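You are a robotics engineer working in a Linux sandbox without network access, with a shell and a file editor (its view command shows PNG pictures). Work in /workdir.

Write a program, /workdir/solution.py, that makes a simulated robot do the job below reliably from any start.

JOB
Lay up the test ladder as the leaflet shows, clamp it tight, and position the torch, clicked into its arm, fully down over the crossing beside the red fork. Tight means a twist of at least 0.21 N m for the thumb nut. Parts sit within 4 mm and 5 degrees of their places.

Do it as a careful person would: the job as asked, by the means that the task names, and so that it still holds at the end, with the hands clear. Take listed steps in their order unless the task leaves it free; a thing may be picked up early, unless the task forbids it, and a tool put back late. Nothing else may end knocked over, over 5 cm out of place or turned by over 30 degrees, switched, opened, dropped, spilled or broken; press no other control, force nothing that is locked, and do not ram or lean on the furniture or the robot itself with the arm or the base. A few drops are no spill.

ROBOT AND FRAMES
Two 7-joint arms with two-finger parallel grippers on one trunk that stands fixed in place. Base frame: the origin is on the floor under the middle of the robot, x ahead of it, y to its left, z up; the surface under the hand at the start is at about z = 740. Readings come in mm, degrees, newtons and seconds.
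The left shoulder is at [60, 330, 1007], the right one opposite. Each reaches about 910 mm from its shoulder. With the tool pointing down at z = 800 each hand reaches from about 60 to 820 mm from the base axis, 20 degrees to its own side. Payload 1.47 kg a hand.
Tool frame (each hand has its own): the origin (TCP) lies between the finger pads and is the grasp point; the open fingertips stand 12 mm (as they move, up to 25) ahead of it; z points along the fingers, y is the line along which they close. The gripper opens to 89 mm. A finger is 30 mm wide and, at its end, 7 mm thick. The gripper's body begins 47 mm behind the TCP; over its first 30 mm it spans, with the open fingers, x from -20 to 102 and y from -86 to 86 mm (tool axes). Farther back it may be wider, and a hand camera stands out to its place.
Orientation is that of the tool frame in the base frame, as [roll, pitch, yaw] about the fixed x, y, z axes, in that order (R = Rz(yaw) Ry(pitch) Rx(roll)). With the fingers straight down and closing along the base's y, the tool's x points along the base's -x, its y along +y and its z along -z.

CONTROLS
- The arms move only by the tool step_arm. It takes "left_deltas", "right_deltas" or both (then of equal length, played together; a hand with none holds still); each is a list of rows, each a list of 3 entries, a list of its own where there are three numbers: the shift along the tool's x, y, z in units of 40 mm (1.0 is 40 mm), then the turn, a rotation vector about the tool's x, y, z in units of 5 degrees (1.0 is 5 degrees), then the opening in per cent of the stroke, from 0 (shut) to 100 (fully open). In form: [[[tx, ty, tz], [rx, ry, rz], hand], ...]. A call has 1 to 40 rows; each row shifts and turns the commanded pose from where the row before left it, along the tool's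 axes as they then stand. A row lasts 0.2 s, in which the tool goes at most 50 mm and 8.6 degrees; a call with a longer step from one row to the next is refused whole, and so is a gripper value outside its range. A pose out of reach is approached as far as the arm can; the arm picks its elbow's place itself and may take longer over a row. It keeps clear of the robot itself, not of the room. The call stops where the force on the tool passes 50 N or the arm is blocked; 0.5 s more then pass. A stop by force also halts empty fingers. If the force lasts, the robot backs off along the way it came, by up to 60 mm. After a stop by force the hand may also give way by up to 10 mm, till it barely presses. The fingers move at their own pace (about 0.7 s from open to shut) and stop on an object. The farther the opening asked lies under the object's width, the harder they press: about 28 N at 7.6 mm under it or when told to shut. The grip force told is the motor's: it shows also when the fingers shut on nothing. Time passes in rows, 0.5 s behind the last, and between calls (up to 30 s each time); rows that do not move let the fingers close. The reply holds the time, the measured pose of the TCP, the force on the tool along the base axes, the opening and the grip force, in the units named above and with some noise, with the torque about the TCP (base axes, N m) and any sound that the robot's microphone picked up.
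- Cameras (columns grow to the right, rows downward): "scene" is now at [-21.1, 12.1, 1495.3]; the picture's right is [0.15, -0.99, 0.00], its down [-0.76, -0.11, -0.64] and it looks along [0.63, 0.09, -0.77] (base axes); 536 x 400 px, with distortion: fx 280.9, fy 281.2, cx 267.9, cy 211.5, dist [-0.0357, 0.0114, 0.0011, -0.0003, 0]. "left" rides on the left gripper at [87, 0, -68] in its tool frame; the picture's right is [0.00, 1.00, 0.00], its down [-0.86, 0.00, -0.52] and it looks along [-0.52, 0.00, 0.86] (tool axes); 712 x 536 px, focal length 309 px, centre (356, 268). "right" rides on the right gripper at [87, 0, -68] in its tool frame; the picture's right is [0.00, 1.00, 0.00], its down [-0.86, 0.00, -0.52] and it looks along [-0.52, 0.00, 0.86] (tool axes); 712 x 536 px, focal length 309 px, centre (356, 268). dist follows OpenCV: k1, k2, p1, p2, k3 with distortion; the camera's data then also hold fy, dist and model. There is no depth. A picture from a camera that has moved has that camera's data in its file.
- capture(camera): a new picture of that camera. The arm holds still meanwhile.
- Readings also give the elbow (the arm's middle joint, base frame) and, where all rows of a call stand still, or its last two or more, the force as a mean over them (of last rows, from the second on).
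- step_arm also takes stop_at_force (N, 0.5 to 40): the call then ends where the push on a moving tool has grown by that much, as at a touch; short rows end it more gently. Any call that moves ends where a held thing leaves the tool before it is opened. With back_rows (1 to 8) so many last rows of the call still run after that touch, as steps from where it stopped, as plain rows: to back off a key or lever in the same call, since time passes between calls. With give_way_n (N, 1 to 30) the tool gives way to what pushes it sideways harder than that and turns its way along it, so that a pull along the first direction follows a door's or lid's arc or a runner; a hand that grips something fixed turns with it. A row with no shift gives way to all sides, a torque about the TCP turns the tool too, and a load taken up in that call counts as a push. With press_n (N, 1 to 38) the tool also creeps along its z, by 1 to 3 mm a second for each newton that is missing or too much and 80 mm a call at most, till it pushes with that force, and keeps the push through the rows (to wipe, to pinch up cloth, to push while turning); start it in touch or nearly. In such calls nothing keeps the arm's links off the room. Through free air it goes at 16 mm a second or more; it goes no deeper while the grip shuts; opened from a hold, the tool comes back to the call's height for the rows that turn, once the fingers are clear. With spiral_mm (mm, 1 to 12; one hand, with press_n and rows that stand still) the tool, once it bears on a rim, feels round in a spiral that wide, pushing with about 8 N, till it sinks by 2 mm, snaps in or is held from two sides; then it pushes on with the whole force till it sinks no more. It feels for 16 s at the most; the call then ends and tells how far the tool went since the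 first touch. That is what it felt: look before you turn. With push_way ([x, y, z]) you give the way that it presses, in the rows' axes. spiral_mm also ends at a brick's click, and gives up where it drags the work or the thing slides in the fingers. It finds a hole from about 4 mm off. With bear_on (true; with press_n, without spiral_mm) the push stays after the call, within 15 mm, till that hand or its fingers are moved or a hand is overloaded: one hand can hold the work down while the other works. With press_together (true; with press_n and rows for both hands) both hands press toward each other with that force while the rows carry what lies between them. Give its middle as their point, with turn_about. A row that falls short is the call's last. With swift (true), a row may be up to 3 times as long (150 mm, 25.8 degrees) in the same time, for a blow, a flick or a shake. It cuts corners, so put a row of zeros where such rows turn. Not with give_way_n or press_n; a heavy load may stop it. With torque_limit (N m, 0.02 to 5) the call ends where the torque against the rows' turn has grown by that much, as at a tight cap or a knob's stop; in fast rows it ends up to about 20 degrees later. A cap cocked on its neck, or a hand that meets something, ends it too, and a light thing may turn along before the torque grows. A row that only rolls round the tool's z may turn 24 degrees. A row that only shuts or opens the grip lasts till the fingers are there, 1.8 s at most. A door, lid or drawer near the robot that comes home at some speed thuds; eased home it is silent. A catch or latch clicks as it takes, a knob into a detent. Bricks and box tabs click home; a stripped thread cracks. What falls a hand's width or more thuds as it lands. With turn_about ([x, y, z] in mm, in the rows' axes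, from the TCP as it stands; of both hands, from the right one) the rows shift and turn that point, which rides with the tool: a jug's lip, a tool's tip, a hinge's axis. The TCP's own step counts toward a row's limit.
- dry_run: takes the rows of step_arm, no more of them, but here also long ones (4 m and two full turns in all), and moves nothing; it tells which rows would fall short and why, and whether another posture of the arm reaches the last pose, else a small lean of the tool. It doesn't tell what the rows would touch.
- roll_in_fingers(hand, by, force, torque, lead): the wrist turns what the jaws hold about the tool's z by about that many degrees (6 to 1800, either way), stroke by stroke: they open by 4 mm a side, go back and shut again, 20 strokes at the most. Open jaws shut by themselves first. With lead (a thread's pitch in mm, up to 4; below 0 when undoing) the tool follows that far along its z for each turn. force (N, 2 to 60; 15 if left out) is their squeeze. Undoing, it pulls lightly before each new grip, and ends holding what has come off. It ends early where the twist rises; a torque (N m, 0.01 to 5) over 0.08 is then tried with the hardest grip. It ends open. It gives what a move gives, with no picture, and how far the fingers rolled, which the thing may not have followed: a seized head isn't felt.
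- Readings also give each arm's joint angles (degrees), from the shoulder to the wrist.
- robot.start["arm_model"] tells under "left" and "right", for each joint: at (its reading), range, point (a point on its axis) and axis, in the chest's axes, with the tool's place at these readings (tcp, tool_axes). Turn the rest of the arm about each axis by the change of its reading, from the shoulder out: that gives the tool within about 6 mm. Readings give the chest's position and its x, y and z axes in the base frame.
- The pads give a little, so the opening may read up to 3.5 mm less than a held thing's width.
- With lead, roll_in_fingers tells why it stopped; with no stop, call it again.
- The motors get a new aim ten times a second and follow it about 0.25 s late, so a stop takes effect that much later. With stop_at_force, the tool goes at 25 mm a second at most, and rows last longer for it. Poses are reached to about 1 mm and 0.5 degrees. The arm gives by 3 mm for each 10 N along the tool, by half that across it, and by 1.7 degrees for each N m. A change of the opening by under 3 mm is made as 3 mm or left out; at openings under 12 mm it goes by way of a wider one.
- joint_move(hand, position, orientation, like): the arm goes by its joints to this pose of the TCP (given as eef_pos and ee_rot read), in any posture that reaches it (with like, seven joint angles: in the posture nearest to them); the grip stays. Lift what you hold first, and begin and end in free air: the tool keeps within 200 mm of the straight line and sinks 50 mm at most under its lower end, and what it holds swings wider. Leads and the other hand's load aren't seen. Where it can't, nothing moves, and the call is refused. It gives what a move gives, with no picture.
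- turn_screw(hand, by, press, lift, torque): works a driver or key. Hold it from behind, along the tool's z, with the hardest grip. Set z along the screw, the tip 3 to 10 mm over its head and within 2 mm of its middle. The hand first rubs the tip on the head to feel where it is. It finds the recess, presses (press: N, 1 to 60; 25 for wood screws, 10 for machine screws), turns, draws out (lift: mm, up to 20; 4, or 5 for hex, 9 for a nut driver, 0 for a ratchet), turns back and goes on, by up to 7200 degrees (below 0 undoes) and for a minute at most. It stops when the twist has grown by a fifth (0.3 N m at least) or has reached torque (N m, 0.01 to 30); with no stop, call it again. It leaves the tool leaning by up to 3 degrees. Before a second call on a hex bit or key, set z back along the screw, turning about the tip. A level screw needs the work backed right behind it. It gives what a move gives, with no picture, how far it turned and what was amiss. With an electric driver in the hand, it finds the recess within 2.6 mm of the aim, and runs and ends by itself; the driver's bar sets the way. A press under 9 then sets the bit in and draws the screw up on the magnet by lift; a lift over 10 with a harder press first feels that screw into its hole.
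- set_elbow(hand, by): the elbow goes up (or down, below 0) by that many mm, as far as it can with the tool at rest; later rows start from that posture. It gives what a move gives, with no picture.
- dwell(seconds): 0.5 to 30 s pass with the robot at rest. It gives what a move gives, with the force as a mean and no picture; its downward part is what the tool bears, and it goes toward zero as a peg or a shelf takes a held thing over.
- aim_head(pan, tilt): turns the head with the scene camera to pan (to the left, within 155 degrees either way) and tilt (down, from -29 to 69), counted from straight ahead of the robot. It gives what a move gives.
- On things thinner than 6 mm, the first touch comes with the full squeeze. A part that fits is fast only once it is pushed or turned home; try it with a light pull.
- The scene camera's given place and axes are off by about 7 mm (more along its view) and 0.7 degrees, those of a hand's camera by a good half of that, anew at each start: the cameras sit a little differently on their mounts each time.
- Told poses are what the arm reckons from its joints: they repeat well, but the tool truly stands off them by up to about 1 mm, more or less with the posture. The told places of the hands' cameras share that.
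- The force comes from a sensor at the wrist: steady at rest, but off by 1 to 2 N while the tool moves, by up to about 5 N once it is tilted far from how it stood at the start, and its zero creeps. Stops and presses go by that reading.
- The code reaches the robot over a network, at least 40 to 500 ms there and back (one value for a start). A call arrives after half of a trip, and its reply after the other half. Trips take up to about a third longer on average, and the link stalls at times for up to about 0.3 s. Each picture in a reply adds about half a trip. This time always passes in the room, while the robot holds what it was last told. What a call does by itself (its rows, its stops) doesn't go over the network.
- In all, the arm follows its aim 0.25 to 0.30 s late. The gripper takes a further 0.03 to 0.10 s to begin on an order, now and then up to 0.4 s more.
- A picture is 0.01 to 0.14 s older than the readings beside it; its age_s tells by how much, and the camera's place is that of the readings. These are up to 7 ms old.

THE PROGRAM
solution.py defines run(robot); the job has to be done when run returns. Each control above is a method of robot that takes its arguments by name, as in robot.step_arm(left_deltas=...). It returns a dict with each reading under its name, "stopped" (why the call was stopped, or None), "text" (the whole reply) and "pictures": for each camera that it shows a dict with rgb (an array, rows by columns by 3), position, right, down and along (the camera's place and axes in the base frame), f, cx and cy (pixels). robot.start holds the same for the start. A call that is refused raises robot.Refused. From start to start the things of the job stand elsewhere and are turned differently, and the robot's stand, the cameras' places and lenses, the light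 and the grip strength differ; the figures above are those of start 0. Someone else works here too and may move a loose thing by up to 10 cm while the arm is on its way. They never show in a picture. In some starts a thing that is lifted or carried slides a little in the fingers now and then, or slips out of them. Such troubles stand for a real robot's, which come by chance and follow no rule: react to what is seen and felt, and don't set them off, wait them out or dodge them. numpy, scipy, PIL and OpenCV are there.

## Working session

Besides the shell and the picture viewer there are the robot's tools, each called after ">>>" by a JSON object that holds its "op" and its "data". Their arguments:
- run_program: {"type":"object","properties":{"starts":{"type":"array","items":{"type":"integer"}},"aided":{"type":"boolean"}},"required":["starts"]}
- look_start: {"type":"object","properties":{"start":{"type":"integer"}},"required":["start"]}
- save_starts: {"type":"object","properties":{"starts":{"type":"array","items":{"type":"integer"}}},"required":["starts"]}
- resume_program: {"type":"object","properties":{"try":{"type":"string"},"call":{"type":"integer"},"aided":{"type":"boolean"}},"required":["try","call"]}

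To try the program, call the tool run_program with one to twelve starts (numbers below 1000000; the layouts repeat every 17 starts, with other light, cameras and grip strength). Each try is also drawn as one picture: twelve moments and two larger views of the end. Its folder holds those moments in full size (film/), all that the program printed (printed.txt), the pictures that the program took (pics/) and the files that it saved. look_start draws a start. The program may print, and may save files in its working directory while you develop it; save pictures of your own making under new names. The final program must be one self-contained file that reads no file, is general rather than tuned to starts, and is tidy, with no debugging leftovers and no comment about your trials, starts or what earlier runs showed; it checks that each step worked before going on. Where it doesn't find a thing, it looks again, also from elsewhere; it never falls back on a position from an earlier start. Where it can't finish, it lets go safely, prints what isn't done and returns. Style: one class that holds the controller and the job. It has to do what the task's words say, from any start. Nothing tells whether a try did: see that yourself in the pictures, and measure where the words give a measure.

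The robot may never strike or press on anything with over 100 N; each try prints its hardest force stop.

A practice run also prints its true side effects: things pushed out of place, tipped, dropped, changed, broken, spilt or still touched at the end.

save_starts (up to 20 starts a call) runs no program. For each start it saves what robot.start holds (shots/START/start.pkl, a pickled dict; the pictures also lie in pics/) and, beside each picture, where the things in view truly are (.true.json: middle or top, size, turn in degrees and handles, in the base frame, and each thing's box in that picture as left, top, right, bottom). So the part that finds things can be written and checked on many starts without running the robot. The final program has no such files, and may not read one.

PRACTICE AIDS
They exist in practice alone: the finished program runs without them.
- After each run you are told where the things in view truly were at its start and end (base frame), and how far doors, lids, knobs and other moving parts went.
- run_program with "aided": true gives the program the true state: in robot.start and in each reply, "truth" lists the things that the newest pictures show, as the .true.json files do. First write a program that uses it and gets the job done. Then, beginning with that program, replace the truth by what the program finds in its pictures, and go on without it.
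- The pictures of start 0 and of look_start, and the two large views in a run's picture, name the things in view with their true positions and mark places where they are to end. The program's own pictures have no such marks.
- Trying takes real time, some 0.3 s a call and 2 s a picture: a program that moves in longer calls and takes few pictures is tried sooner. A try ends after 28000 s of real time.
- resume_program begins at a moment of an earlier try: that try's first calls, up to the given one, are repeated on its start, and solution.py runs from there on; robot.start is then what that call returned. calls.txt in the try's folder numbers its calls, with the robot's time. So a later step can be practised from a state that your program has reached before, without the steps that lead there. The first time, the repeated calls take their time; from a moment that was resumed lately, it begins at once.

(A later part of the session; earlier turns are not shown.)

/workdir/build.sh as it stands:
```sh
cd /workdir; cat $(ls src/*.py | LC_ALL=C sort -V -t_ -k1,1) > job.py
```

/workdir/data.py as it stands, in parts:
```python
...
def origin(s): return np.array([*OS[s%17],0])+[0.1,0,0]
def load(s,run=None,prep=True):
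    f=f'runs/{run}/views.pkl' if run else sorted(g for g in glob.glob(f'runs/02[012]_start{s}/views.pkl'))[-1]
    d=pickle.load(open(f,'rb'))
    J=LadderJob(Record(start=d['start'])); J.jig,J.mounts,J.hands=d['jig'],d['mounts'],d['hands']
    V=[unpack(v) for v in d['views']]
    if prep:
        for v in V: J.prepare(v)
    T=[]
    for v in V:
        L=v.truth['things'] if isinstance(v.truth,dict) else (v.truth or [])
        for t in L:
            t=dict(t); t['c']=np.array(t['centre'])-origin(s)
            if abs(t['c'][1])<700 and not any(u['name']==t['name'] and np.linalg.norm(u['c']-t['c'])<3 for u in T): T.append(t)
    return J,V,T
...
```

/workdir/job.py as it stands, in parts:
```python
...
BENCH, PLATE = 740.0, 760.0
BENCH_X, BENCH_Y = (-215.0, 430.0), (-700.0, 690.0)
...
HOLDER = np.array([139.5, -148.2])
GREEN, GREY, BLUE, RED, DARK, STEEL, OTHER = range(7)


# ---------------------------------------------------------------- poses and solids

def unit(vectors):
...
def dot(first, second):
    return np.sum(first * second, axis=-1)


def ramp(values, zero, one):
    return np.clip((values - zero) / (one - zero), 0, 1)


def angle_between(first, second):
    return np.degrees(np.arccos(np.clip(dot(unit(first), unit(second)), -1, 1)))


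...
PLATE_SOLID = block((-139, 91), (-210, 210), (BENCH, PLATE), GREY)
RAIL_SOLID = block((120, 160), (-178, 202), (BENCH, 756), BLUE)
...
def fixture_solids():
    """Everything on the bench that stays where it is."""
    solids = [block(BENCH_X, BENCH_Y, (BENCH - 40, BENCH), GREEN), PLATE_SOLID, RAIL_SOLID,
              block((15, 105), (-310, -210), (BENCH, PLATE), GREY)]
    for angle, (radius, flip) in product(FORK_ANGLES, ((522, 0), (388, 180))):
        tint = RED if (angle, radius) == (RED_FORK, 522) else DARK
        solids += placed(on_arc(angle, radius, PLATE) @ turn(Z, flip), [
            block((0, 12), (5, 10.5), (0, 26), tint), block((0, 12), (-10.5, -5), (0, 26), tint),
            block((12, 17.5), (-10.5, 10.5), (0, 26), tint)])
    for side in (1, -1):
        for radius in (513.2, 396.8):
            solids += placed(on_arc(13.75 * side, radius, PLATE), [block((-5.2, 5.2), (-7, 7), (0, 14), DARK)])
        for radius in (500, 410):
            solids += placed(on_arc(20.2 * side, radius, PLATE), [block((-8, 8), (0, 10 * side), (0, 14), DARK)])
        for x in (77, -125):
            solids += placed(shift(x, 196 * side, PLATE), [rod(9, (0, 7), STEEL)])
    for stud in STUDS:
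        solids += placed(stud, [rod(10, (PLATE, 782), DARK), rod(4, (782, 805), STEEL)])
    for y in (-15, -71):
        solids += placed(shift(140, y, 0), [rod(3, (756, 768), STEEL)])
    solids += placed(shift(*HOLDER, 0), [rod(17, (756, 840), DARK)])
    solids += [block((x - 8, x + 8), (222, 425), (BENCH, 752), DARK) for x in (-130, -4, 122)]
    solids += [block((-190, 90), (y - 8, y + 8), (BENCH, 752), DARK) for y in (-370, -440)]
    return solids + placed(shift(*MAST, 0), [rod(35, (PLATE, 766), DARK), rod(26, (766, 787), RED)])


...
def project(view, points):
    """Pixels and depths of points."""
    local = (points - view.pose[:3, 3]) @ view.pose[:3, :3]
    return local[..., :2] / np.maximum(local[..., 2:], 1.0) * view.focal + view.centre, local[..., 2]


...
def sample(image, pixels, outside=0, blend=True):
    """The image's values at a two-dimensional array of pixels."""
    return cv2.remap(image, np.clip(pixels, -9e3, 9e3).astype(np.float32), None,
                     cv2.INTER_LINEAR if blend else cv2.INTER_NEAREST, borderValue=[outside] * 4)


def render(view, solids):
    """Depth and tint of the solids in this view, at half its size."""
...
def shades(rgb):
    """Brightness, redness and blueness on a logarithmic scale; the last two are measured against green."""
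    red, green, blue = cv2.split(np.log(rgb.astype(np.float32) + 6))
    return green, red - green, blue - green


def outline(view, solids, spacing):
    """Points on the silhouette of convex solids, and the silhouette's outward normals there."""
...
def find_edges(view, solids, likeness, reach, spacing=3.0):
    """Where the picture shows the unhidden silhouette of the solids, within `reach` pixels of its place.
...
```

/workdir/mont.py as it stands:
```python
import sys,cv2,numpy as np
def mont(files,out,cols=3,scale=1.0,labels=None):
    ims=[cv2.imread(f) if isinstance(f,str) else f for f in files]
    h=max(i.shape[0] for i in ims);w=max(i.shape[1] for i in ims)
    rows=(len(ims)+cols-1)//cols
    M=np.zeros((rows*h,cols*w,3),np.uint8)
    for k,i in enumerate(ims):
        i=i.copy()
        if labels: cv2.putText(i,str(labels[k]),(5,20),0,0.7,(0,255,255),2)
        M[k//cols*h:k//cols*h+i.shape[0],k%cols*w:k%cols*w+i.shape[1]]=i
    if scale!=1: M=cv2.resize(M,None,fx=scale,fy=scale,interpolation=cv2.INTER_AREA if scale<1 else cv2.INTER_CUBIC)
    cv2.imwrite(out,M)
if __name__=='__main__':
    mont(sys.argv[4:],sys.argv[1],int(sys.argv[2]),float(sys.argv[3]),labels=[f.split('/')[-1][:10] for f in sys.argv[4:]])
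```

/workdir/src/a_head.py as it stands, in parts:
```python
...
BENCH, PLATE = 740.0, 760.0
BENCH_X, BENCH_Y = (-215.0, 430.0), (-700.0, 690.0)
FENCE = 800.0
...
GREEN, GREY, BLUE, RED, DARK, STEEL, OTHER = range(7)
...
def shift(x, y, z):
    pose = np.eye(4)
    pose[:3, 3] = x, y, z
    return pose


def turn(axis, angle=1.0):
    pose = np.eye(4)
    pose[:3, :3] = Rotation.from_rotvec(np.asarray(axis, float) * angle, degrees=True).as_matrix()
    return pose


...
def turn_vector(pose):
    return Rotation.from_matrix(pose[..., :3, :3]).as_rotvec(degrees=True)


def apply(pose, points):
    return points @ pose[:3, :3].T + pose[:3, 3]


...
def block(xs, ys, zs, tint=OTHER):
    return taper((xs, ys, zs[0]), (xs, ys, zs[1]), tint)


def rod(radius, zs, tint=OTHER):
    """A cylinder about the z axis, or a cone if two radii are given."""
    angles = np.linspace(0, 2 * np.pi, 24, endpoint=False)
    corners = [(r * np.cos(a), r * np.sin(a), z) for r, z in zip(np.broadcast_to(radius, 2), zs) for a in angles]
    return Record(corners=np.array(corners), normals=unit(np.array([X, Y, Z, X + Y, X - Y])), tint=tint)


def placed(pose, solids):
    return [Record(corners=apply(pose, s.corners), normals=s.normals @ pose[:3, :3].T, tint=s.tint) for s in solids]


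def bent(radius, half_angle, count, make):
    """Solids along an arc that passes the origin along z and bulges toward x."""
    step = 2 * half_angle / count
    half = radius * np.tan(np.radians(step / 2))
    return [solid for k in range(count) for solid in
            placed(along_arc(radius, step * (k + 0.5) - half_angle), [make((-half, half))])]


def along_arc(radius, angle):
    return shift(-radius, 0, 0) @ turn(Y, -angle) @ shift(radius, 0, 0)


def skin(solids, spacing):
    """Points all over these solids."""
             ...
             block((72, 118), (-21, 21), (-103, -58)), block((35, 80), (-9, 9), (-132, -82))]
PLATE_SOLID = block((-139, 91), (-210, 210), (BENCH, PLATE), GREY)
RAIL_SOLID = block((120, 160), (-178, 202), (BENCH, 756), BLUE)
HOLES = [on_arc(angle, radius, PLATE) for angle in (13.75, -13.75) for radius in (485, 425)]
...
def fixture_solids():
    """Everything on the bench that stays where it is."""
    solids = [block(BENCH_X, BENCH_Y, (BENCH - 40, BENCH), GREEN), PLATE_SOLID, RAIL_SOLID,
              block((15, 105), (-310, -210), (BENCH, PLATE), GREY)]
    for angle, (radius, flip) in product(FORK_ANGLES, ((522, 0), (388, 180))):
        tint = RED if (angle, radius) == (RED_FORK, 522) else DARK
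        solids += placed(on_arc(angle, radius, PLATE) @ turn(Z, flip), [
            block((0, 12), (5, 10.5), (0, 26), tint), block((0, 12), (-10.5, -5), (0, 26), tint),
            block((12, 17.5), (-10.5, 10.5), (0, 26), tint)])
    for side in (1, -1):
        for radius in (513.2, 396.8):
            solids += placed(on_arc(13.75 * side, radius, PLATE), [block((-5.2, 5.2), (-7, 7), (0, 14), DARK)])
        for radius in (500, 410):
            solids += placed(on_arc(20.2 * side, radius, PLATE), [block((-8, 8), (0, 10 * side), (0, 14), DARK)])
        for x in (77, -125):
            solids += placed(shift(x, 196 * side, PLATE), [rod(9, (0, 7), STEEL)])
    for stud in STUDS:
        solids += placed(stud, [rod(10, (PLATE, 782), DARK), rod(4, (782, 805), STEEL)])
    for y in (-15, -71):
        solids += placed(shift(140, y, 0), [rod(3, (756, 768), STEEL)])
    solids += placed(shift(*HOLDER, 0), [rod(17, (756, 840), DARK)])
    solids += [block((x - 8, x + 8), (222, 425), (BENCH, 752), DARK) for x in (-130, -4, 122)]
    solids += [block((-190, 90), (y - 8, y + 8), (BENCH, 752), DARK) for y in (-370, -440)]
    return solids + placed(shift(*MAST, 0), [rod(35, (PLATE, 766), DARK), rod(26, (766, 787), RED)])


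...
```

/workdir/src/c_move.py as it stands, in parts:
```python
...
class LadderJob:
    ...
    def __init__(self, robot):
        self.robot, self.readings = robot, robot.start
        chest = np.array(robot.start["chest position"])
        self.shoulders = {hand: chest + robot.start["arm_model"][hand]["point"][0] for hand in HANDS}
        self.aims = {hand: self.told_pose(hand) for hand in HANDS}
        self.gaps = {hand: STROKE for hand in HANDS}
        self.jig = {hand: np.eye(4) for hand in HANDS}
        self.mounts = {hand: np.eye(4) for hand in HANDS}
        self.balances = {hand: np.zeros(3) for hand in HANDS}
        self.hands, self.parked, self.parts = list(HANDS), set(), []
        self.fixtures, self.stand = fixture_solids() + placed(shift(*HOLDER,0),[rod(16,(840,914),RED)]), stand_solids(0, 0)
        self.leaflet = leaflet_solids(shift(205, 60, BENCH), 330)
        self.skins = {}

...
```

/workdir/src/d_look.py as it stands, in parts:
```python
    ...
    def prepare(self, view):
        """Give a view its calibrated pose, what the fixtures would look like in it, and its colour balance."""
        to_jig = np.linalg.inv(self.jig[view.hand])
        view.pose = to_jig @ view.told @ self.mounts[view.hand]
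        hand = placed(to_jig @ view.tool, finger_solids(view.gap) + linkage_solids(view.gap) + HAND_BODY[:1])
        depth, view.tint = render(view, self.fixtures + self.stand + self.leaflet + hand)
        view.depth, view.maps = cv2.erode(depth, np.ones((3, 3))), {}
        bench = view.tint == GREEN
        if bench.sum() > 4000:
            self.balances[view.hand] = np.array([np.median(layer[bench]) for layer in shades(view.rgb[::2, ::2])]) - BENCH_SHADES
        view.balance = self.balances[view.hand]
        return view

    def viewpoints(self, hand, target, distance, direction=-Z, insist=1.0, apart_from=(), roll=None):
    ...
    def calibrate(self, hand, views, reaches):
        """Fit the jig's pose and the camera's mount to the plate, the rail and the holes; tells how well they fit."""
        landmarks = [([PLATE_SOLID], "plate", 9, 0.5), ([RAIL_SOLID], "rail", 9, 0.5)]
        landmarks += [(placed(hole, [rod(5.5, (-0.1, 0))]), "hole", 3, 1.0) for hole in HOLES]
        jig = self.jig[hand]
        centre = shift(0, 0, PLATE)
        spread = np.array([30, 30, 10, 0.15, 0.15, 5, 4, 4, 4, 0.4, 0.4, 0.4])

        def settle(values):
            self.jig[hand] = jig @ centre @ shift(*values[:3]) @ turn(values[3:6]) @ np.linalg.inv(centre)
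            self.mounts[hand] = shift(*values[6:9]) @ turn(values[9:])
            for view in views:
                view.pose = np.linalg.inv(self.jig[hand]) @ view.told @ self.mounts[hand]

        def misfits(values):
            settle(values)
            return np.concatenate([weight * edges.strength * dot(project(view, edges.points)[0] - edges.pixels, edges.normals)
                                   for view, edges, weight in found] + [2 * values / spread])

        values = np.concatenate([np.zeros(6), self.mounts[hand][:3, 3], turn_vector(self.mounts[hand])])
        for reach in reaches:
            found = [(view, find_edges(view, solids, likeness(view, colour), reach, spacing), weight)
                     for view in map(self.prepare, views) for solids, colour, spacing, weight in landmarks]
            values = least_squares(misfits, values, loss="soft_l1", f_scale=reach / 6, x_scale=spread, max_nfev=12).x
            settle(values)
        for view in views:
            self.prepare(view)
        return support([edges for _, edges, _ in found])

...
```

```bash
cd /workdir; python3 - <<'EOF'
s=open('src/a_head.py').read()
s=s.replace("block((120, 160), (-178, 202), (BENCH, 756), BLUE)","block((120.5, 161), (-179.5, 205.3), (BENCH, 757.7), BLUE)")
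s=s.replace("block((-139, 91), (-210, 210)","block((-139.3, 91), (-210, 210)")
s=s.replace("(-215.0, 430.0), (-700.0, 690.0)","(-209.0, 430.0), (-700.0, 690.0)")
s=s.replace("for y in (-15, -71):\n        solids += placed(shift(140, y, 0), [rod(3, (756, 768), STEEL)])","for y in (-15, -71):\n        solids += placed(shift(140, y, 0), [rod(3, (758, 768), STEEL)])")
s=s.replace("(222, 425), (BENCH, 752), DARK) for x in (-130, -4, 122)]","(224, 425), (BENCH, 752), DARK) for x in (-132.5, -2.5, 127.5)]")
s=s.replace("block((-190, 90), (y - 8, y + 8), (BENCH, 752), DARK) for y in (-370, -440)]","block((-184, 86), (y - 8, y + 8), (BENCH, 752), DARK) for y in (-367.5, -447.5)]")
open('src/a_head.py','w').write(s)
s=open('src/d_look.py').read()
s=s.replace("[30, 30, 10, 0.15, 0.15, 5,","[30, 30, 2, 0.15, 0.15, 5,")
open('src/d_look.py','w').write(s)
EOF
sh build.sh
cat > prep.py <<'EOF'
from data import *
import os
os.makedirs('ds',exist_ok=True)
for s in range(17):
    f=sorted(glob.glob(f'runs/02[012]_start{s}/views.pkl'))[-1]; d=pickle.load(open(f,'rb'))
    J,V,T=load(s,f.split('/')[1],prep=False); out=[]
    for h in J.hands:
        own=[v for v in V if v.hand==h][:5]
        c=J.jig[h]@shift(0,0,760); J.jig[h]=shift(c[0,3],c[1,3],0)@turn(Z,turn_vector(c)[2])
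        sc=J.calibrate(h,own,(8,4,3)); c=J.jig[h]@shift(0,0,760)
        out.append((h,round(sc,2),(c[:3,3]-origin(s)-[0,0,760]).round(1).tolist(),turn_vector(c).round(2).tolist()))
    print(s,out)
    d['jig'],d['mounts']=J.jig,J.mounts; pickle.dump(d,open(f'ds/{s}.pkl','wb'))
EOF
python3 prep.py; sed -i "s|sorted(g for g in glob.glob(f'runs/02\[012\]_start{s}/views.pkl'))\[-1\]|f'ds/{s}.pkl'|" data.py
cat >> data.py <<'EOF'
def crop(v,c,half_mm,size=200,solids=None):
    px,d=project(v,np.asarray(c,float)); h=half_mm*v.focal[0]/d; k=size/(2*h)
    A=np.array([[k,0,size/2-.5-k*px[0]],[0,k,size/2-.5-k*px[1]]])
    im=np.ascontiguousarray(cv2.warpAffine(v.rgb,A,(size,size),flags=cv2.INTER_CUBIC)[...,::-1])
    if solids:
        P=outline(v,solids,3/k+1)[0]
        for q in project(v,P)[0]@A[:,:2].T+A[:,2]: cv2.circle(im,tuple(np.round(q).astype(int).tolist()),1,(255,0,255),-1)
    return im
def seeing(V,c,margin=25):
    out=[]
    for v in V:
        px,d=project(v,np.asarray(c,float))
        if d>40 and (px>margin).all() and px[0]<712-margin and px[1]<536-margin and v.depth[int(px[1]/2),int(px[0]/2)]>d-25: out.append((d,v))
    return [v for d,v in sorted(out,key=lambda x:x[0])]
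EOF
python3 - <<'EOF'
from data import *
from mont import mont
ims=[];L=[]
for s,name,sel in ((4,'pin',lambda t:t['tilt']==90),(11,'pin',lambda t:t['tilt']==90),(0,'pin',lambda t:t['tilt']==49),(8,'pin',lambda t:t['c'][2]==765),(14,'nut',lambda t:t['tilt']==180),(16,'nut',lambda t:t['tilt']>30),(11,'nut',lambda t:t['tilt']>30),(0,'nut',lambda t:t['tilt']==5),(15,'torch',lambda t:1),(13,'torch',lambda t:1)):
    J,V,T=load(s); t=[t for t in T if name in t['name'] and sel(t)][0]
    S=seeing(V,t['c'])
    for v in (S*4)[:4]: ims.append(crop(v,t['c'],100 if name=='torch' else 36)); L.append(f'{s}')
mont(ims,'v/m.png',8,1,L)
EOF
```

```text
0 [('left', np.float64(0.94), [0.1, 0.6, 0.0], [0.08, -0.09, 0.06]), ('right', np.float64(0.93), [0.7, 1.0, 0.9], [0.02, -0.08, 0.26])]
1 [('right', np.float64(0.91), [-0.3, -0.0, 0.5], [-0.07, -0.1, 0.02]), ('left', np.float64(0.92), [0.8, 0.3, 1.4], [-0.04, -0.17, 0.14])]
2 [('left', np.float64(0.91), [1.3, 0.7, 0.0], [-0.11, -0.33, 0.2]), ('right', np.float64(0.94), [0.5, 0.3, 0.0], [0.07, -0.17, -0.01])]
3 [('left', np.float64(0.95), [-0.1, -1.1, 0.2], [-0.01, -0.17, -0.06])]
4 [('left', np.float64(0.94), [-0.3, -0.2, 0.5], [0.05, -0.03, -0.14]), ('right', np.float64(0.95), [-0.2, 0.0, 0.3], [0.04, -0.12, -0.04])]
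5 [('left', np.float64(0.89), [0.5, -0.1, 0.1], [-0.04, -0.04, 0.04]), ('right', np.float64(0.9), [0.6, -0.3, 0.7], [-0.02, -0.09, -0.01])]
6 [('left', np.float64(0.86), [0.2, -0.6, 0.3], [-0.02, 0.04, 0.01]), ('right', np.float64(0.9), [-0.3, -0.5, -0.8], [0.01, 0.02, -0.06])]
7 [('left', np.float64(0.93), [-0.4, 0.2, 0.6], [0.05, -0.07, 0.04]), ('right', np.float64(0.94), [-0.5, 0.6, -0.2], [0.1, -0.08, -0.06])]
8 [('left', np.float64(0.95), [0.5, -0.1, 0.0], [-0.07, -0.15, -0.07]), ('right', np.float64(0.92), [1.9, -1.9, 1.7], [-0.03, -0.14, -0.2])]
9 [('left', np.float64(0.89), [0.2, -0.5, 0.0], [-0.01, -0.08, 0.1])]
10 [('left', np.float64(0.94), [0.4, -0.2, -0.0], [0.05, -0.08, 0.13]), ('right', np.float64(0.95), [0.7, -1.8, 1.1], [0.02, -0.06, -0.06])]
11 [('left', np.float64(0.93), [0.2, -1.1, 0.9], [0.06, -0.09, 0.08]), ('right', np.float64(0.92), [-0.4, -0.7, -0.1], [0.08, -0.04, 0.05])]
12 [('left', np.float64(0.9), [0.1, -0.8, 0.3], [-0.09, -0.02, 0.05]), ('right', np.float64(0.93), [-0.7, -2.0, 1.0], [-0.11, -0.01, 0.03])]
13 [('left', np.float64(0.92), [0.2, -0.4, 0.1], [-0.07, -0.04, 0.11]), ('right', np.float64(0.94), [0.3, -1.5, 0.2], [-0.19, -0.13, -0.08])]
14 [('left', np.float64(0.94), [-0.2, -1.7, 0.4], [-0.09, -0.17, 0.06]), ('right', np.float64(0.93), [0.2, -1.5, 0.7], [-0.07, -0.05, -0.01])]
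15 [('left', np.float64(0.84), [1.5, -1.2, 0.3], [-0.07, -0.21, 0.01]), ('right', np.float64(0.79), [-0.2, -0.9, -0.9], [-0.15, -0.08, -0.13])]
16 [('left', np.float64(0.93), [0.9, 0.5, 0.4], [-0.01, -0.2, 0.14]), ('right', np.float64(0.96), [0.4, -0.4, 0.6], [0.02, -0.09, -0.01])]
```

View /workdir/v/m.png

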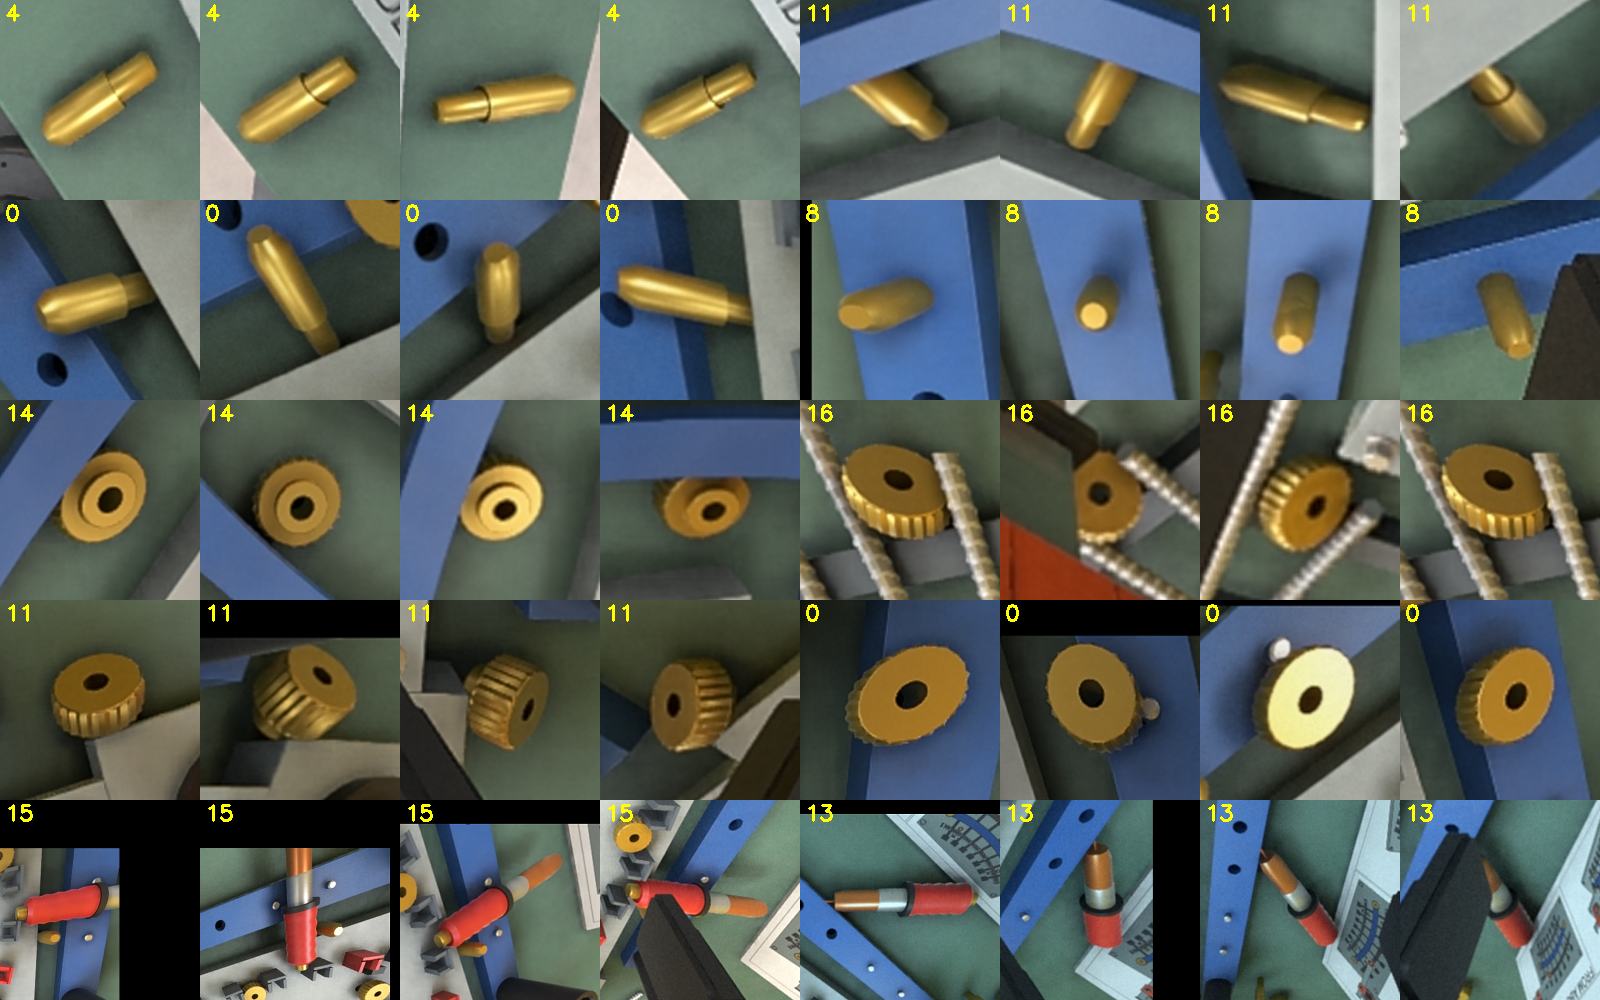

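```bash
cd /workdir; cat > src/a2_kinds.py <<'EOF'


# ---------------------------------------------------------------- the loose parts

def make_kind(name, colour, solids, shown=None, **traits):
    """A kind of part; its z axis runs along it, and `shown` are the solids that have its colour."""
    points = skin(solids, 4)
    return Record(name=name, colour=colour, solids=solids, shown=shown or solids, points=points,
                  middle=points.mean(0), **traits)


def make_bar(name, colour, radius):
    return make_kind(name, colour, bent(radius, 20, 10, lambda zs: rod(7, zs)))


PIN = make_kind("pin", "brass", [rod((4, 5), (-23, -20)), rod(5, (-20, -7)), rod(7, (-7, 15)), rod((7, 4), (15, 23))])
NUT = make_kind("nut", "brass", [rod(8.5, (-8.5, -3.5)), rod(14.2, (-3.5, 8.5))])
RUNG = make_kind("rung", "silver", [rod(4, (-77.5, 77.5))])
LONG_BAR, SHORT_BAR = make_bar("long bar", "rust", 500), make_bar("short bar", "dark", 410)
STRAP = make_kind("strap", "blue", bent(455, 21, 10, lambda zs: block((-11.5, 11.5), (-5, 5), zs)) + [
    solid for angle in (21, -21) for solid in placed(along_arc(455, angle) @ turn(X, 90), [rod(11.5, (-5, 5))])])
TORCH = make_kind("torch", "red", [rod(1, (-75.5, -65)), rod(10, (-65, 2)), rod(16.5, (2, 7)), rod(14.4, (7, 65)), rod(6.5, (65, 75.5))],
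                  [rod(14.4, (7, 65))])
EOF
mv src/a_head.py src/a1_head.py; sh build.sh
cat >> data.py <<'EOF'
KIND={'locating pin':PIN,'thumb nut':NUT,'ladder rung':RUNG,'long curved bar':LONG_BAR,'short curved bar':SHORT_BAR,'clamp strap':STRAP,'tacking torch':TORCH}
def true_pose(t):
    k=KIND[t['name']]; P=shift(*t['c'])@turn(Z,t['yaw'])
    if k is RUNG: return P@turn(X,90)
    if k in (LONG_BAR,SHORT_BAR,STRAP):
        A=turn(Z,90)@turn(X,90); q=apply(A,k.points); return P@shift(*-(q.min(0)+q.max(0))/2)@A
    return P@turn(X,t['tilt'] if t['tilt']==180 else 0)
EOF
cat > t6.py <<'EOF'
from data import *
from mont import mont
acc={}
for s in range(17):
    J,V,T=load(s)
    sol=[]
    names=[]
    for t in T:
        if t['name'] in KIND and t['tilt'] in (0,180):
            k=KIND[t['name']]; code=10+list(KIND).index(t['name'])
            for q in placed(true_pose(t),k.shown): q.tint=code; sol.append(q)
    for v in V[::2]:
        d,tn=render(v,sol); tint=np.where(d<v.depth+3,tn,v.tint)
        S=np.dstack([l-b for l,b in zip(shades(cv2.resize(v.rgb,None,fx=.5,fy=.5,interpolation=cv2.INTER_AREA)),v.balance)])
        for c in np.unique(tint):
            m=cv2.erode((tint==c).astype(np.uint8),np.ones((2,2) if c==12 else (3,3)))>0
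            m&=np.minimum(d,v.depth)<420
            x=S[m]
            if len(x): acc.setdefault(int(c),[]).append(x[np.random.randint(len(x),size=min(300,len(x)))])
pickle.dump(acc,open('v/col.pkl','wb'))
nm={0:'green',1:'grey',2:'bluefix',3:'redfix',4:'darkfix',5:'steel',6:'other',**{10+i:n for i,n in enumerate(KIND)}}
np.set_printoptions(precision=2)
ims=[]
for c in sorted(acc):
    x=np.concatenate(acc[c]); print(nm[c],len(x),*[np.percentile(x[:,i],[2,15,50,85,98]) for i in range(3)])
    for a,b,rg in ((2,1,[[-2,2],[-1.5,2]]),):
        H=np.histogram2d(x[:,1],x[:,2],260,[[-1.2,1.8],[-1.8,1.2]])[0][::-1]; im=cv2.applyColorMap((255*np.log1p(H)/np.log1p(H.max())).astype(np.uint8),2)
        for g in (-1,-.5,0,.5,1):
            im[int((1.8-g)/3*260),::3]=255; im[::3,int((g+1.8)/3*260)]=255
        cv2.putText(im,nm[c],(5,15),0,.5,(255,255,255)); ims.append(im)
mont(ims,'v/m.png',5)
EOF
python3 t6.py
```

```text
green 60000 [4.13 4.53 4.81 4.93 5.08] [-0.32 -0.3  -0.28 -0.26 -0.22] [-0.32 -0.23 -0.2  -0.17 -0.13]
grey 58500 [4.26 4.82 5.13 5.32 5.51] [-0.18 -0.15 -0.13 -0.11 -0.08] [-0.25 -0.13 -0.11 -0.08 -0.03]
bluefix 44402 [3.64 3.95 4.66 4.9  5.09] [-0.65 -0.55 -0.43 -0.34 -0.2 ] [0.05 0.24 0.32 0.37 0.44]
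redfix 35701 [3.1  3.73 4.13 4.47 5.05] [-0.16  0.47  0.77  0.98  1.28] [-1.05 -0.77 -0.3  -0.13 -0.05]
darkfix 60000 [3.28 3.68 4.26 4.78 5.01] [-0.23 -0.17 -0.14 -0.09  0.06] [-0.35 -0.16 -0.07 -0.02  0.02]
steel 40074 [4.   4.41 4.77 5.32 5.59] [-0.23 -0.13 -0.09  0.02  0.46] [-0.45 -0.28 -0.13 -0.08 -0.03]
other 60000 [3.06 3.65 4.53 5.21 5.53] [-0.32 -0.27 -0.08 -0.    0.16] [-0.6  -0.3  -0.17 -0.09 -0.01]
locating pin 27582 [4.04 4.32 4.57 4.91 5.37] [-0.16 -0.04  0.05  0.11  0.17] [-1.06 -0.91 -0.8  -0.6  -0.27]
thumb nut 30660 [3.53 4.55 4.93 5.33 5.58] [-0.14  0.03  0.1   0.17  0.26] [-1.43 -1.05 -0.83 -0.65 -0.3 ]
ladder rung 25604 [4.3  4.65 5.01 5.26 5.42] [-0.19 -0.12 -0.07 -0.02  0.01] [-0.44 -0.34 -0.18 -0.07 -0.03]
long curved bar 9356 [4.11 4.39 4.55 4.67 4.79] [0.13 0.2  0.25 0.3  0.34] [-0.67 -0.55 -0.45 -0.37 -0.3 ]
short curved bar 17588 [3.79 4.15 4.46 4.74 4.94] [-0.18 -0.11 -0.09 -0.06 -0.02] [-0.25 -0.18 -0.11 -0.08 -0.06]
clamp strap 28292 [3.86 4.16 4.75 4.97 5.15] [-0.66 -0.59 -0.42 -0.34 -0.26] [0.16 0.24 0.3  0.36 0.43]
tacking torch 2377 [3.57 3.97 4.21 4.46 4.88] [-0.3   0.57  0.83  1.04  1.13] [-0.61 -0.42 -0.31 -0.23 -0.08]
```

View /workdir/v/m.png

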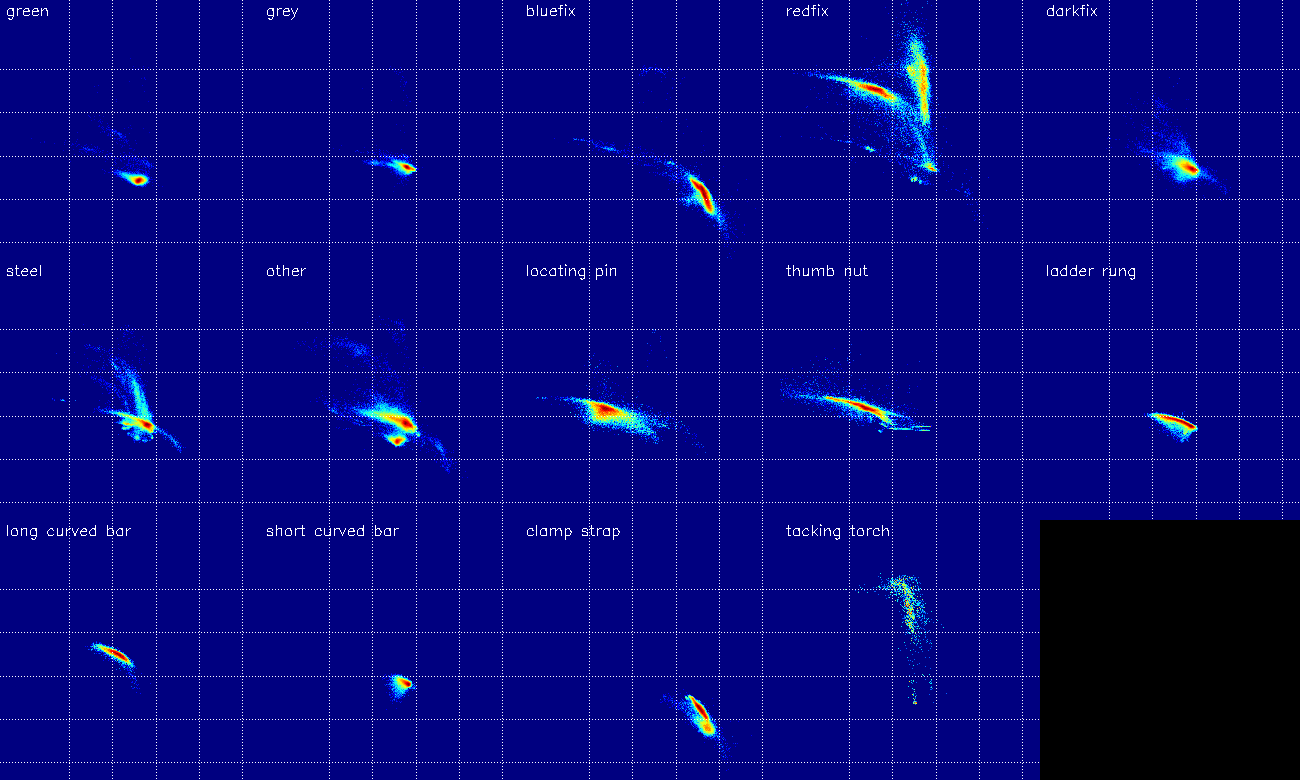

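```bash
cd /workdir; ls runs/009_start10/pics/*.png | wc -l; ls runs/009_start10/pics/*.png | tr '\n' ' ' | sed 's|runs/009_start10/pics/||g'; ls runs/012_start10/pics/*.png runs/013_start10/pics/*.png| tr '\n' ' ' | sed 's|runs/||g'
```

```text
24
000_left.png 000_right.png 000_scene.png 076_left.png 081_left.png 086_left.png 094_left.png 099_left.png 104_left.png 120_right.png 126_right.png 137_right.png 143_right.png 153_right.png 159_right.png 169_right.png 175_right.png 185_right.png 190_right.png 201_right.png 206_right.png 215_left.png 219_left.png 220_scene.png 012_start10/pics/285_scene.png 012_start10/pics/306_scene.png 012_start10/pics/308_scene.png 012_start10/pics/310_scene.png 012_start10/pics/322_right.png 012_start10/pics/331_right.png 012_start10/pics/333_right.png 012_start10/pics/335_left.png 012_start10/pics/339_left.png 013_start10/pics/353_left.png 013_start10/pics/355_left.png 013_start10/pics/357_left.png 013_start10/pics/359_left.png 013_start10/pics/361_left.png 013_start10/pics/363_left.png 013_start10/pics/366_left.png 013_start10/pics/369_right.png 013_start10/pics/370_left.png 013_start10/pics/372_right.png 
```

```bash
cd /workdir; R=runs/009_start10/pics; python3 mont.py v/m.png 2 1 $R/081_left.png $R/104_left.png $R/185_right.png $R/206_right.png
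```

```text
(no output)
```

View /workdir/v/m.png

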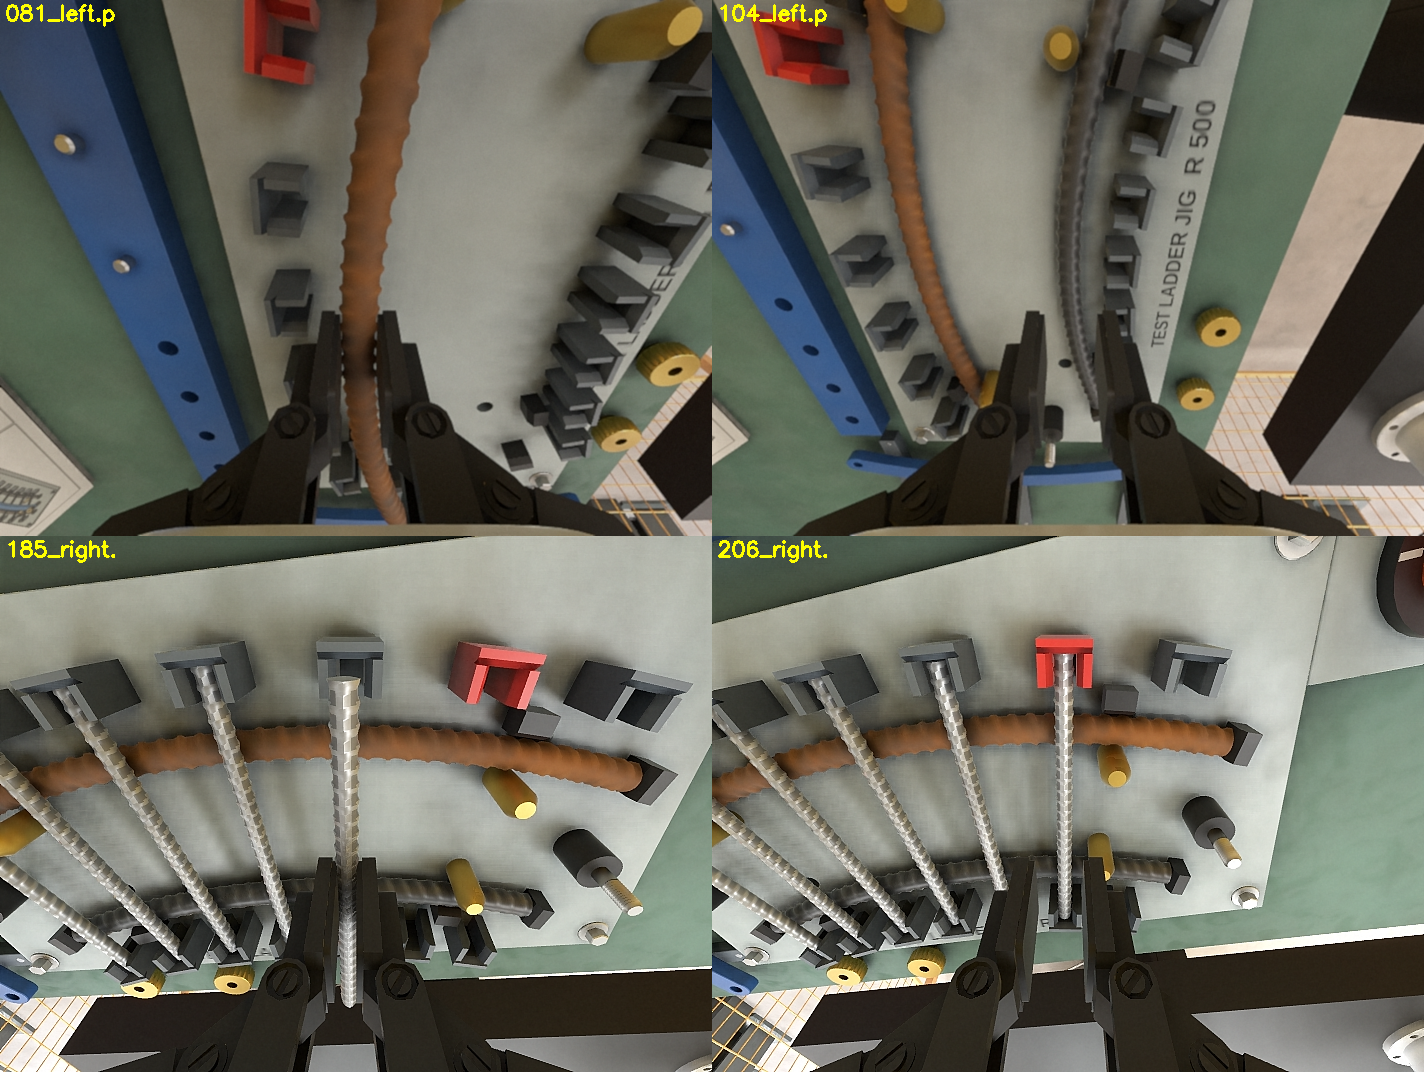

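```bash
cd /workdir; cat > src/b2_colour.py <<'EOF'


def colour_balance(view):
    """By how much this picture's shades differ from those of bench and plate in neutral light; None if unseen."""
    layers = np.dstack(shades(view.rgb[::2, ::2]))
    offsets = np.concatenate([layers[view.tint == tint] - usual for tint, usual in USUAL_SHADES.items()])
    return np.median(offsets, 0) if len(offsets) > 4000 else None


def colour_maps(view):
    """For each colour: how like it each pixel is, and the fixtures that cannot be told from it."""
    light, red, blue = (layer - float(offset) for layer, offset in zip(shades(view.rgb), view.balance))
    on_plate = cv2.resize(view.tint, light.shape[::-1], interpolation=cv2.INTER_NEAREST) == GREY
    warmth, square = red + 0.35 * blue, np.ones((3, 3))
    grey = ramp(red, -0.25, -0.15) * ramp(red, 0.14, 0.04) * ramp(blue, -0.65, -0.45) * ramp(blue, 0.15, 0.05)
    relief = cv2.morphologyEx(cv2.GaussianBlur(light, (0, 0), 0.6), cv2.MORPH_GRADIENT, square)
    relief = cv2.erode(cv2.dilate(relief, square), square, iterations=2)
    ribbed = ramp(relief, 0.05, 0.13) * ramp(cv2.dilate(light, square, iterations=2), 4.8, 5.0)
    shade = cv2.morphologyEx(light, cv2.MORPH_CLOSE, np.ones((29, 29))) - light
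    return {"plate": (ramp(red + blue, -0.42, -0.14), (GREY, BLUE, RED, DARK, STEEL, OTHER)),
            "rail": (ramp(blue, -0.1, 0.3), (GREY, BLUE, RED, DARK, STEEL, OTHER)),
            "hole": (ramp(shade, 0.12, 0.55), (GREEN, BLUE, RED, DARK, STEEL, OTHER)),
            "brass": (ramp(0.2 * ramp(light, 5.2, 5.5) - blue, 0.3, 0.6) * ramp(warmth, 0.05, -0.06), (OTHER,)),
            "rust": (ramp(red, -0.1, 0.18) * ramp(warmth, -0.12, 0) * ramp(red, 0.6, 0.45), (OTHER,)),
            "dark": (grey * np.where(on_plate, ramp(light, 5.0, 4.65), 1), (DARK, STEEL, OTHER)),
            "silver": (grey * np.where(on_plate, ribbed, 1), (DARK, STEEL, OTHER)),
            "blue": (ramp(blue, -0.1, 0.25), (BLUE, OTHER)),
            "red": (ramp(red + 0.6 * blue, 0.15, 0.45), (RED,))}


def likeness(view, colour):
    """How like this colour each pixel is, and a half-size map of where fixtures make that meaningless."""
    if not view.maps:
        view.maps = {name: ((255 * like).astype(np.uint8), np.isin(view.tint, tints).astype(np.uint8))
                     for name, (like, tints) in colour_maps(view).items()}
    return view.maps[colour]


def support(edge_sets):
    """The share of the expected outline that the pictures bear out."""
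    return (sum(np.sum(edges.strength * np.exp(-(edges.offsets / 2) ** 2)) for edges in edge_sets)
            / (5 + sum(len(edges.offsets) for edges in edge_sets)))


def fit(views, kind, pose, reaches, spread=(15, 15, 15, 30, 30, 30)):
    """Move a part till its outline lies on the edges in the views, searching each of `reaches` (mm) in turn.

    `spread` tells how far it may shift along, and turn about, its own axes. Returns its pose and support.
    """
    moved, found = np.zeros(6), []
    for reach in reaches:
        solids, rows, offsets, weights, found = placed(pose, kind.shown), [], [], [], []
        for view in views:
            scale = view.focal[0] / max(project(view, pose[:3, 3])[1], 60.0)
            edges = find_edges(view, solids, likeness(view, kind.colour), int(np.clip(reach * scale, 3, 24)), kind.grain * scale)
            local = (edges.points - view.pose[:3, 3]) @ view.pose[:3, :3]
            rates = np.column_stack([edges.normals, -dot(edges.normals, local[:, :2] / local[:, 2:])]) * view.focal[0] / local[:, 2:]
            rates = rates @ view.pose[:3, :3].T @ pose[:3, :3]
            rows.append(np.hstack([rates, np.radians(np.cross(apply(np.linalg.inv(pose), edges.points), rates))]))
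            offsets.append(edges.offsets)
            weights.append(np.column_stack([edges.strength, np.full(len(rates), max(0.8, reach * scale / 3))]))
            found.append(edges)
        rows, offsets, (strength, slack) = np.concatenate(rows), np.concatenate(offsets), np.concatenate(weights).T
        step, stiffness = np.zeros(6), 4 / np.square(spread)
        for _ in range(3):
            trust = strength / (1 + ((rows @ step - offsets) / slack) ** 2) / slack ** 2
            step = np.linalg.solve(rows.T * trust @ rows + np.diag(stiffness), rows.T * trust @ offsets - stiffness * moved)
        pose, moved = pose @ shift(*step[:3]) @ turn(step[3:]), moved + step
    return pose, support(found)


def best_views(views, point, count=3):
    """Those views that see the point from near by and from different sides."""
    seeing, chosen = [], []
    for view in views:
        pixel, depth = project(view, point)
        if depth > 40 and sample(view.depth, pixel[None, None] / 2 + NEIGHBOURS, blend=False).mean() > depth - 25:
            seeing.append((depth, view))
    while seeing and len(chosen) < count:
        rays = [point - view.pose[:3, 3] for view in chosen]
        costs = [depth + 4 * max([0] + [35 - angle_between(ray, point - view.pose[:3, 3]) for ray in rays]) for depth, view in seeing]
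        chosen.append(seeing.pop(int(np.argmin(costs)))[1])
    return chosen


def ground_plan(lift):
    """Points of a level grid over the bench, this high over bench, plate and rail."""
    xs, ys = np.meshgrid(np.arange(BENCH_X[0] - 15, 340, CELL), np.arange(-660, 660, CELL), indexing="ij")
    heights = np.full(xs.shape, BENCH)
    for solid in (PLATE_SOLID, RAIL_SOLID):
        low, high = solid.corners.min(0), solid.corners.max(0)
        heights[(xs > low[0]) & (xs < high[0]) & (ys > low[1]) & (ys < high[1])] = high[2]
    return np.dstack([xs, ys, heights + lift])


def colour_plan(views, colour, ground):
    """How like the colour the views show each point of the ground plan; steep, near views count most."""
    total, weight = np.zeros((2, *ground.shape[:2]), np.float32)
    for view in views:
        like, mute = likeness(view, colour)
        pixels, depths = project(view, ground)
        seen = (sample(view.depth, pixels / 2 - 0.25, blend=False) > depths - 8) & (depths > 30)
        seen &= sample(mute, pixels / 2 - 0.25, 1, blend=False) == 0
        distances = np.linalg.norm(ground - view.pose[:3, 3], axis=-1)
        share = seen * ((view.pose[2, 3] - ground[..., 2]) / distances) ** 6 * (250 / distances) ** 2
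        total += share * sample(cv2.blur(like, (3, 3)), pixels) / 255
        weight += share
    return total / (weight + 0.02)


def footprint_peaks(plan, kind, count):
    """Cells and headings at which the part, lying flat, covers most of its colour and stands out from what is beside it."""
    flat = apply(LYING, np.concatenate([skin([solid], 2) for solid in kind.shown]))[:, :2]
    half = int(np.abs(flat).max() / CELL) + 5
    best, headings = np.zeros_like(plan), np.zeros_like(plan)
    for heading in kind.headings:
        cells = np.round(flat @ turn(Z, heading)[:2, :2].T / CELL).astype(int) + half
        inside = np.zeros((2 * half + 1,) * 2, np.float32)
        inside[cells[:, 0], cells[:, 1]] = 1
        beside = cv2.dilate(inside, np.ones((5, 5))) - cv2.dilate(inside, np.ones((3, 3)))
        scores = cv2.filter2D(plan, -1, inside / inside.sum() - 0.7 * beside / beside.sum(), borderType=cv2.BORDER_CONSTANT)
        headings[scores > best], best = heading, np.maximum(best, scores)
    peaks = np.argwhere((best == cv2.dilate(best, np.ones((5, 5)))) & (best > 0.12))
    return [(tuple(cell), headings[tuple(cell)]) for cell in sorted(peaks, key=lambda cell: -best[tuple(cell)])[:count]]
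EOF
python3 - <<'EOF'
s=open('src/a1_head.py').read()
s=s.replace("GREEN, GREY, BLUE, RED, DARK, STEEL, OTHER = range(7)\n","""GREEN, GREY, BLUE, RED, DARK, STEEL, OTHER = range(7)
USUAL_SHADES = {GREEN: (4.8, -0.28, -0.2), GREY: (5.13, -0.13, -0.11)}
CELL = 4.0
NEIGHBOURS = np.array([[(0, 0), (6, 0), (-6, 0), (0, 6), (0, -6)]])
""")
s=s.replace("""block((15, 105), (-310, -210), (BENCH, PLATE), GREY)]""","""block((15, 105), (-310, -210), (BENCH, PLATE), GREY),
              block((-136, -122), (-88, 90), (BENCH, PLATE + 0.1), DARK)]""")
open('src/a1_head.py','w').write(s)
s=open('src/d_look.py').read()
a=s.index("        bench = view.tint == GREEN"); b=s.index("        return view\n")
s=s[:a]+"""        balance = colour_balance(view)
        view.balance = self.balances[view.hand] = self.balances[view.hand] if balance is None else balance
"""+s[b:]
open('src/d_look.py','w').write(s)
s=open('src/c_move.py').read()
s=s.replace(" + placed(shift(*HOLDER,0),[rod(16,(840,914),RED)])","")
open('src/c_move.py','w').write(s)
EOF
sh build.sh; python3 - <<'EOF'
from data import *
from mont import mont
import json
for s in range(17):
    for f in glob.glob(f'shots/{s}/pics/*true.json')[:0]: pass
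    J,V,T=load(s,prep=False); print(s,[(t['c'],t['yaw'],t['size'],t['tilt']) for t in T if 'leaf' in t['name']],end=';')
J,V,T=load(15); G=ground_plan(8); ims=[]
t=time.time()
for c in ('brass','rust','dark','silver','blue','red'):
    ims.append(cv2.cvtColor(cv2.resize((255*colour_plan(V,c,G)[::-1,::-1]).astype(np.uint8),None,fx=2,fy=2),cv2.COLOR_GRAY2BGR))
print(time.time()-t)
mont(ims,'v/m.png',2,1,['brass','rust','dark','silver','blue','red'])
EOF
```

```text
0 [];1 [];2 [];3 [];4 [];5 [];6 [];7 [];8 [];9 [];10 [];11 [];12 [];13 [];14 [(array([340.9, 122. , 873. ]), -84.0, [420.0, 193.0, 265.0], 0)];15 [];16 [(array([372.9,  70. , 873. ]), -87.0, [420.0, 193.0, 265.0], 0)];2.067110538482666
```

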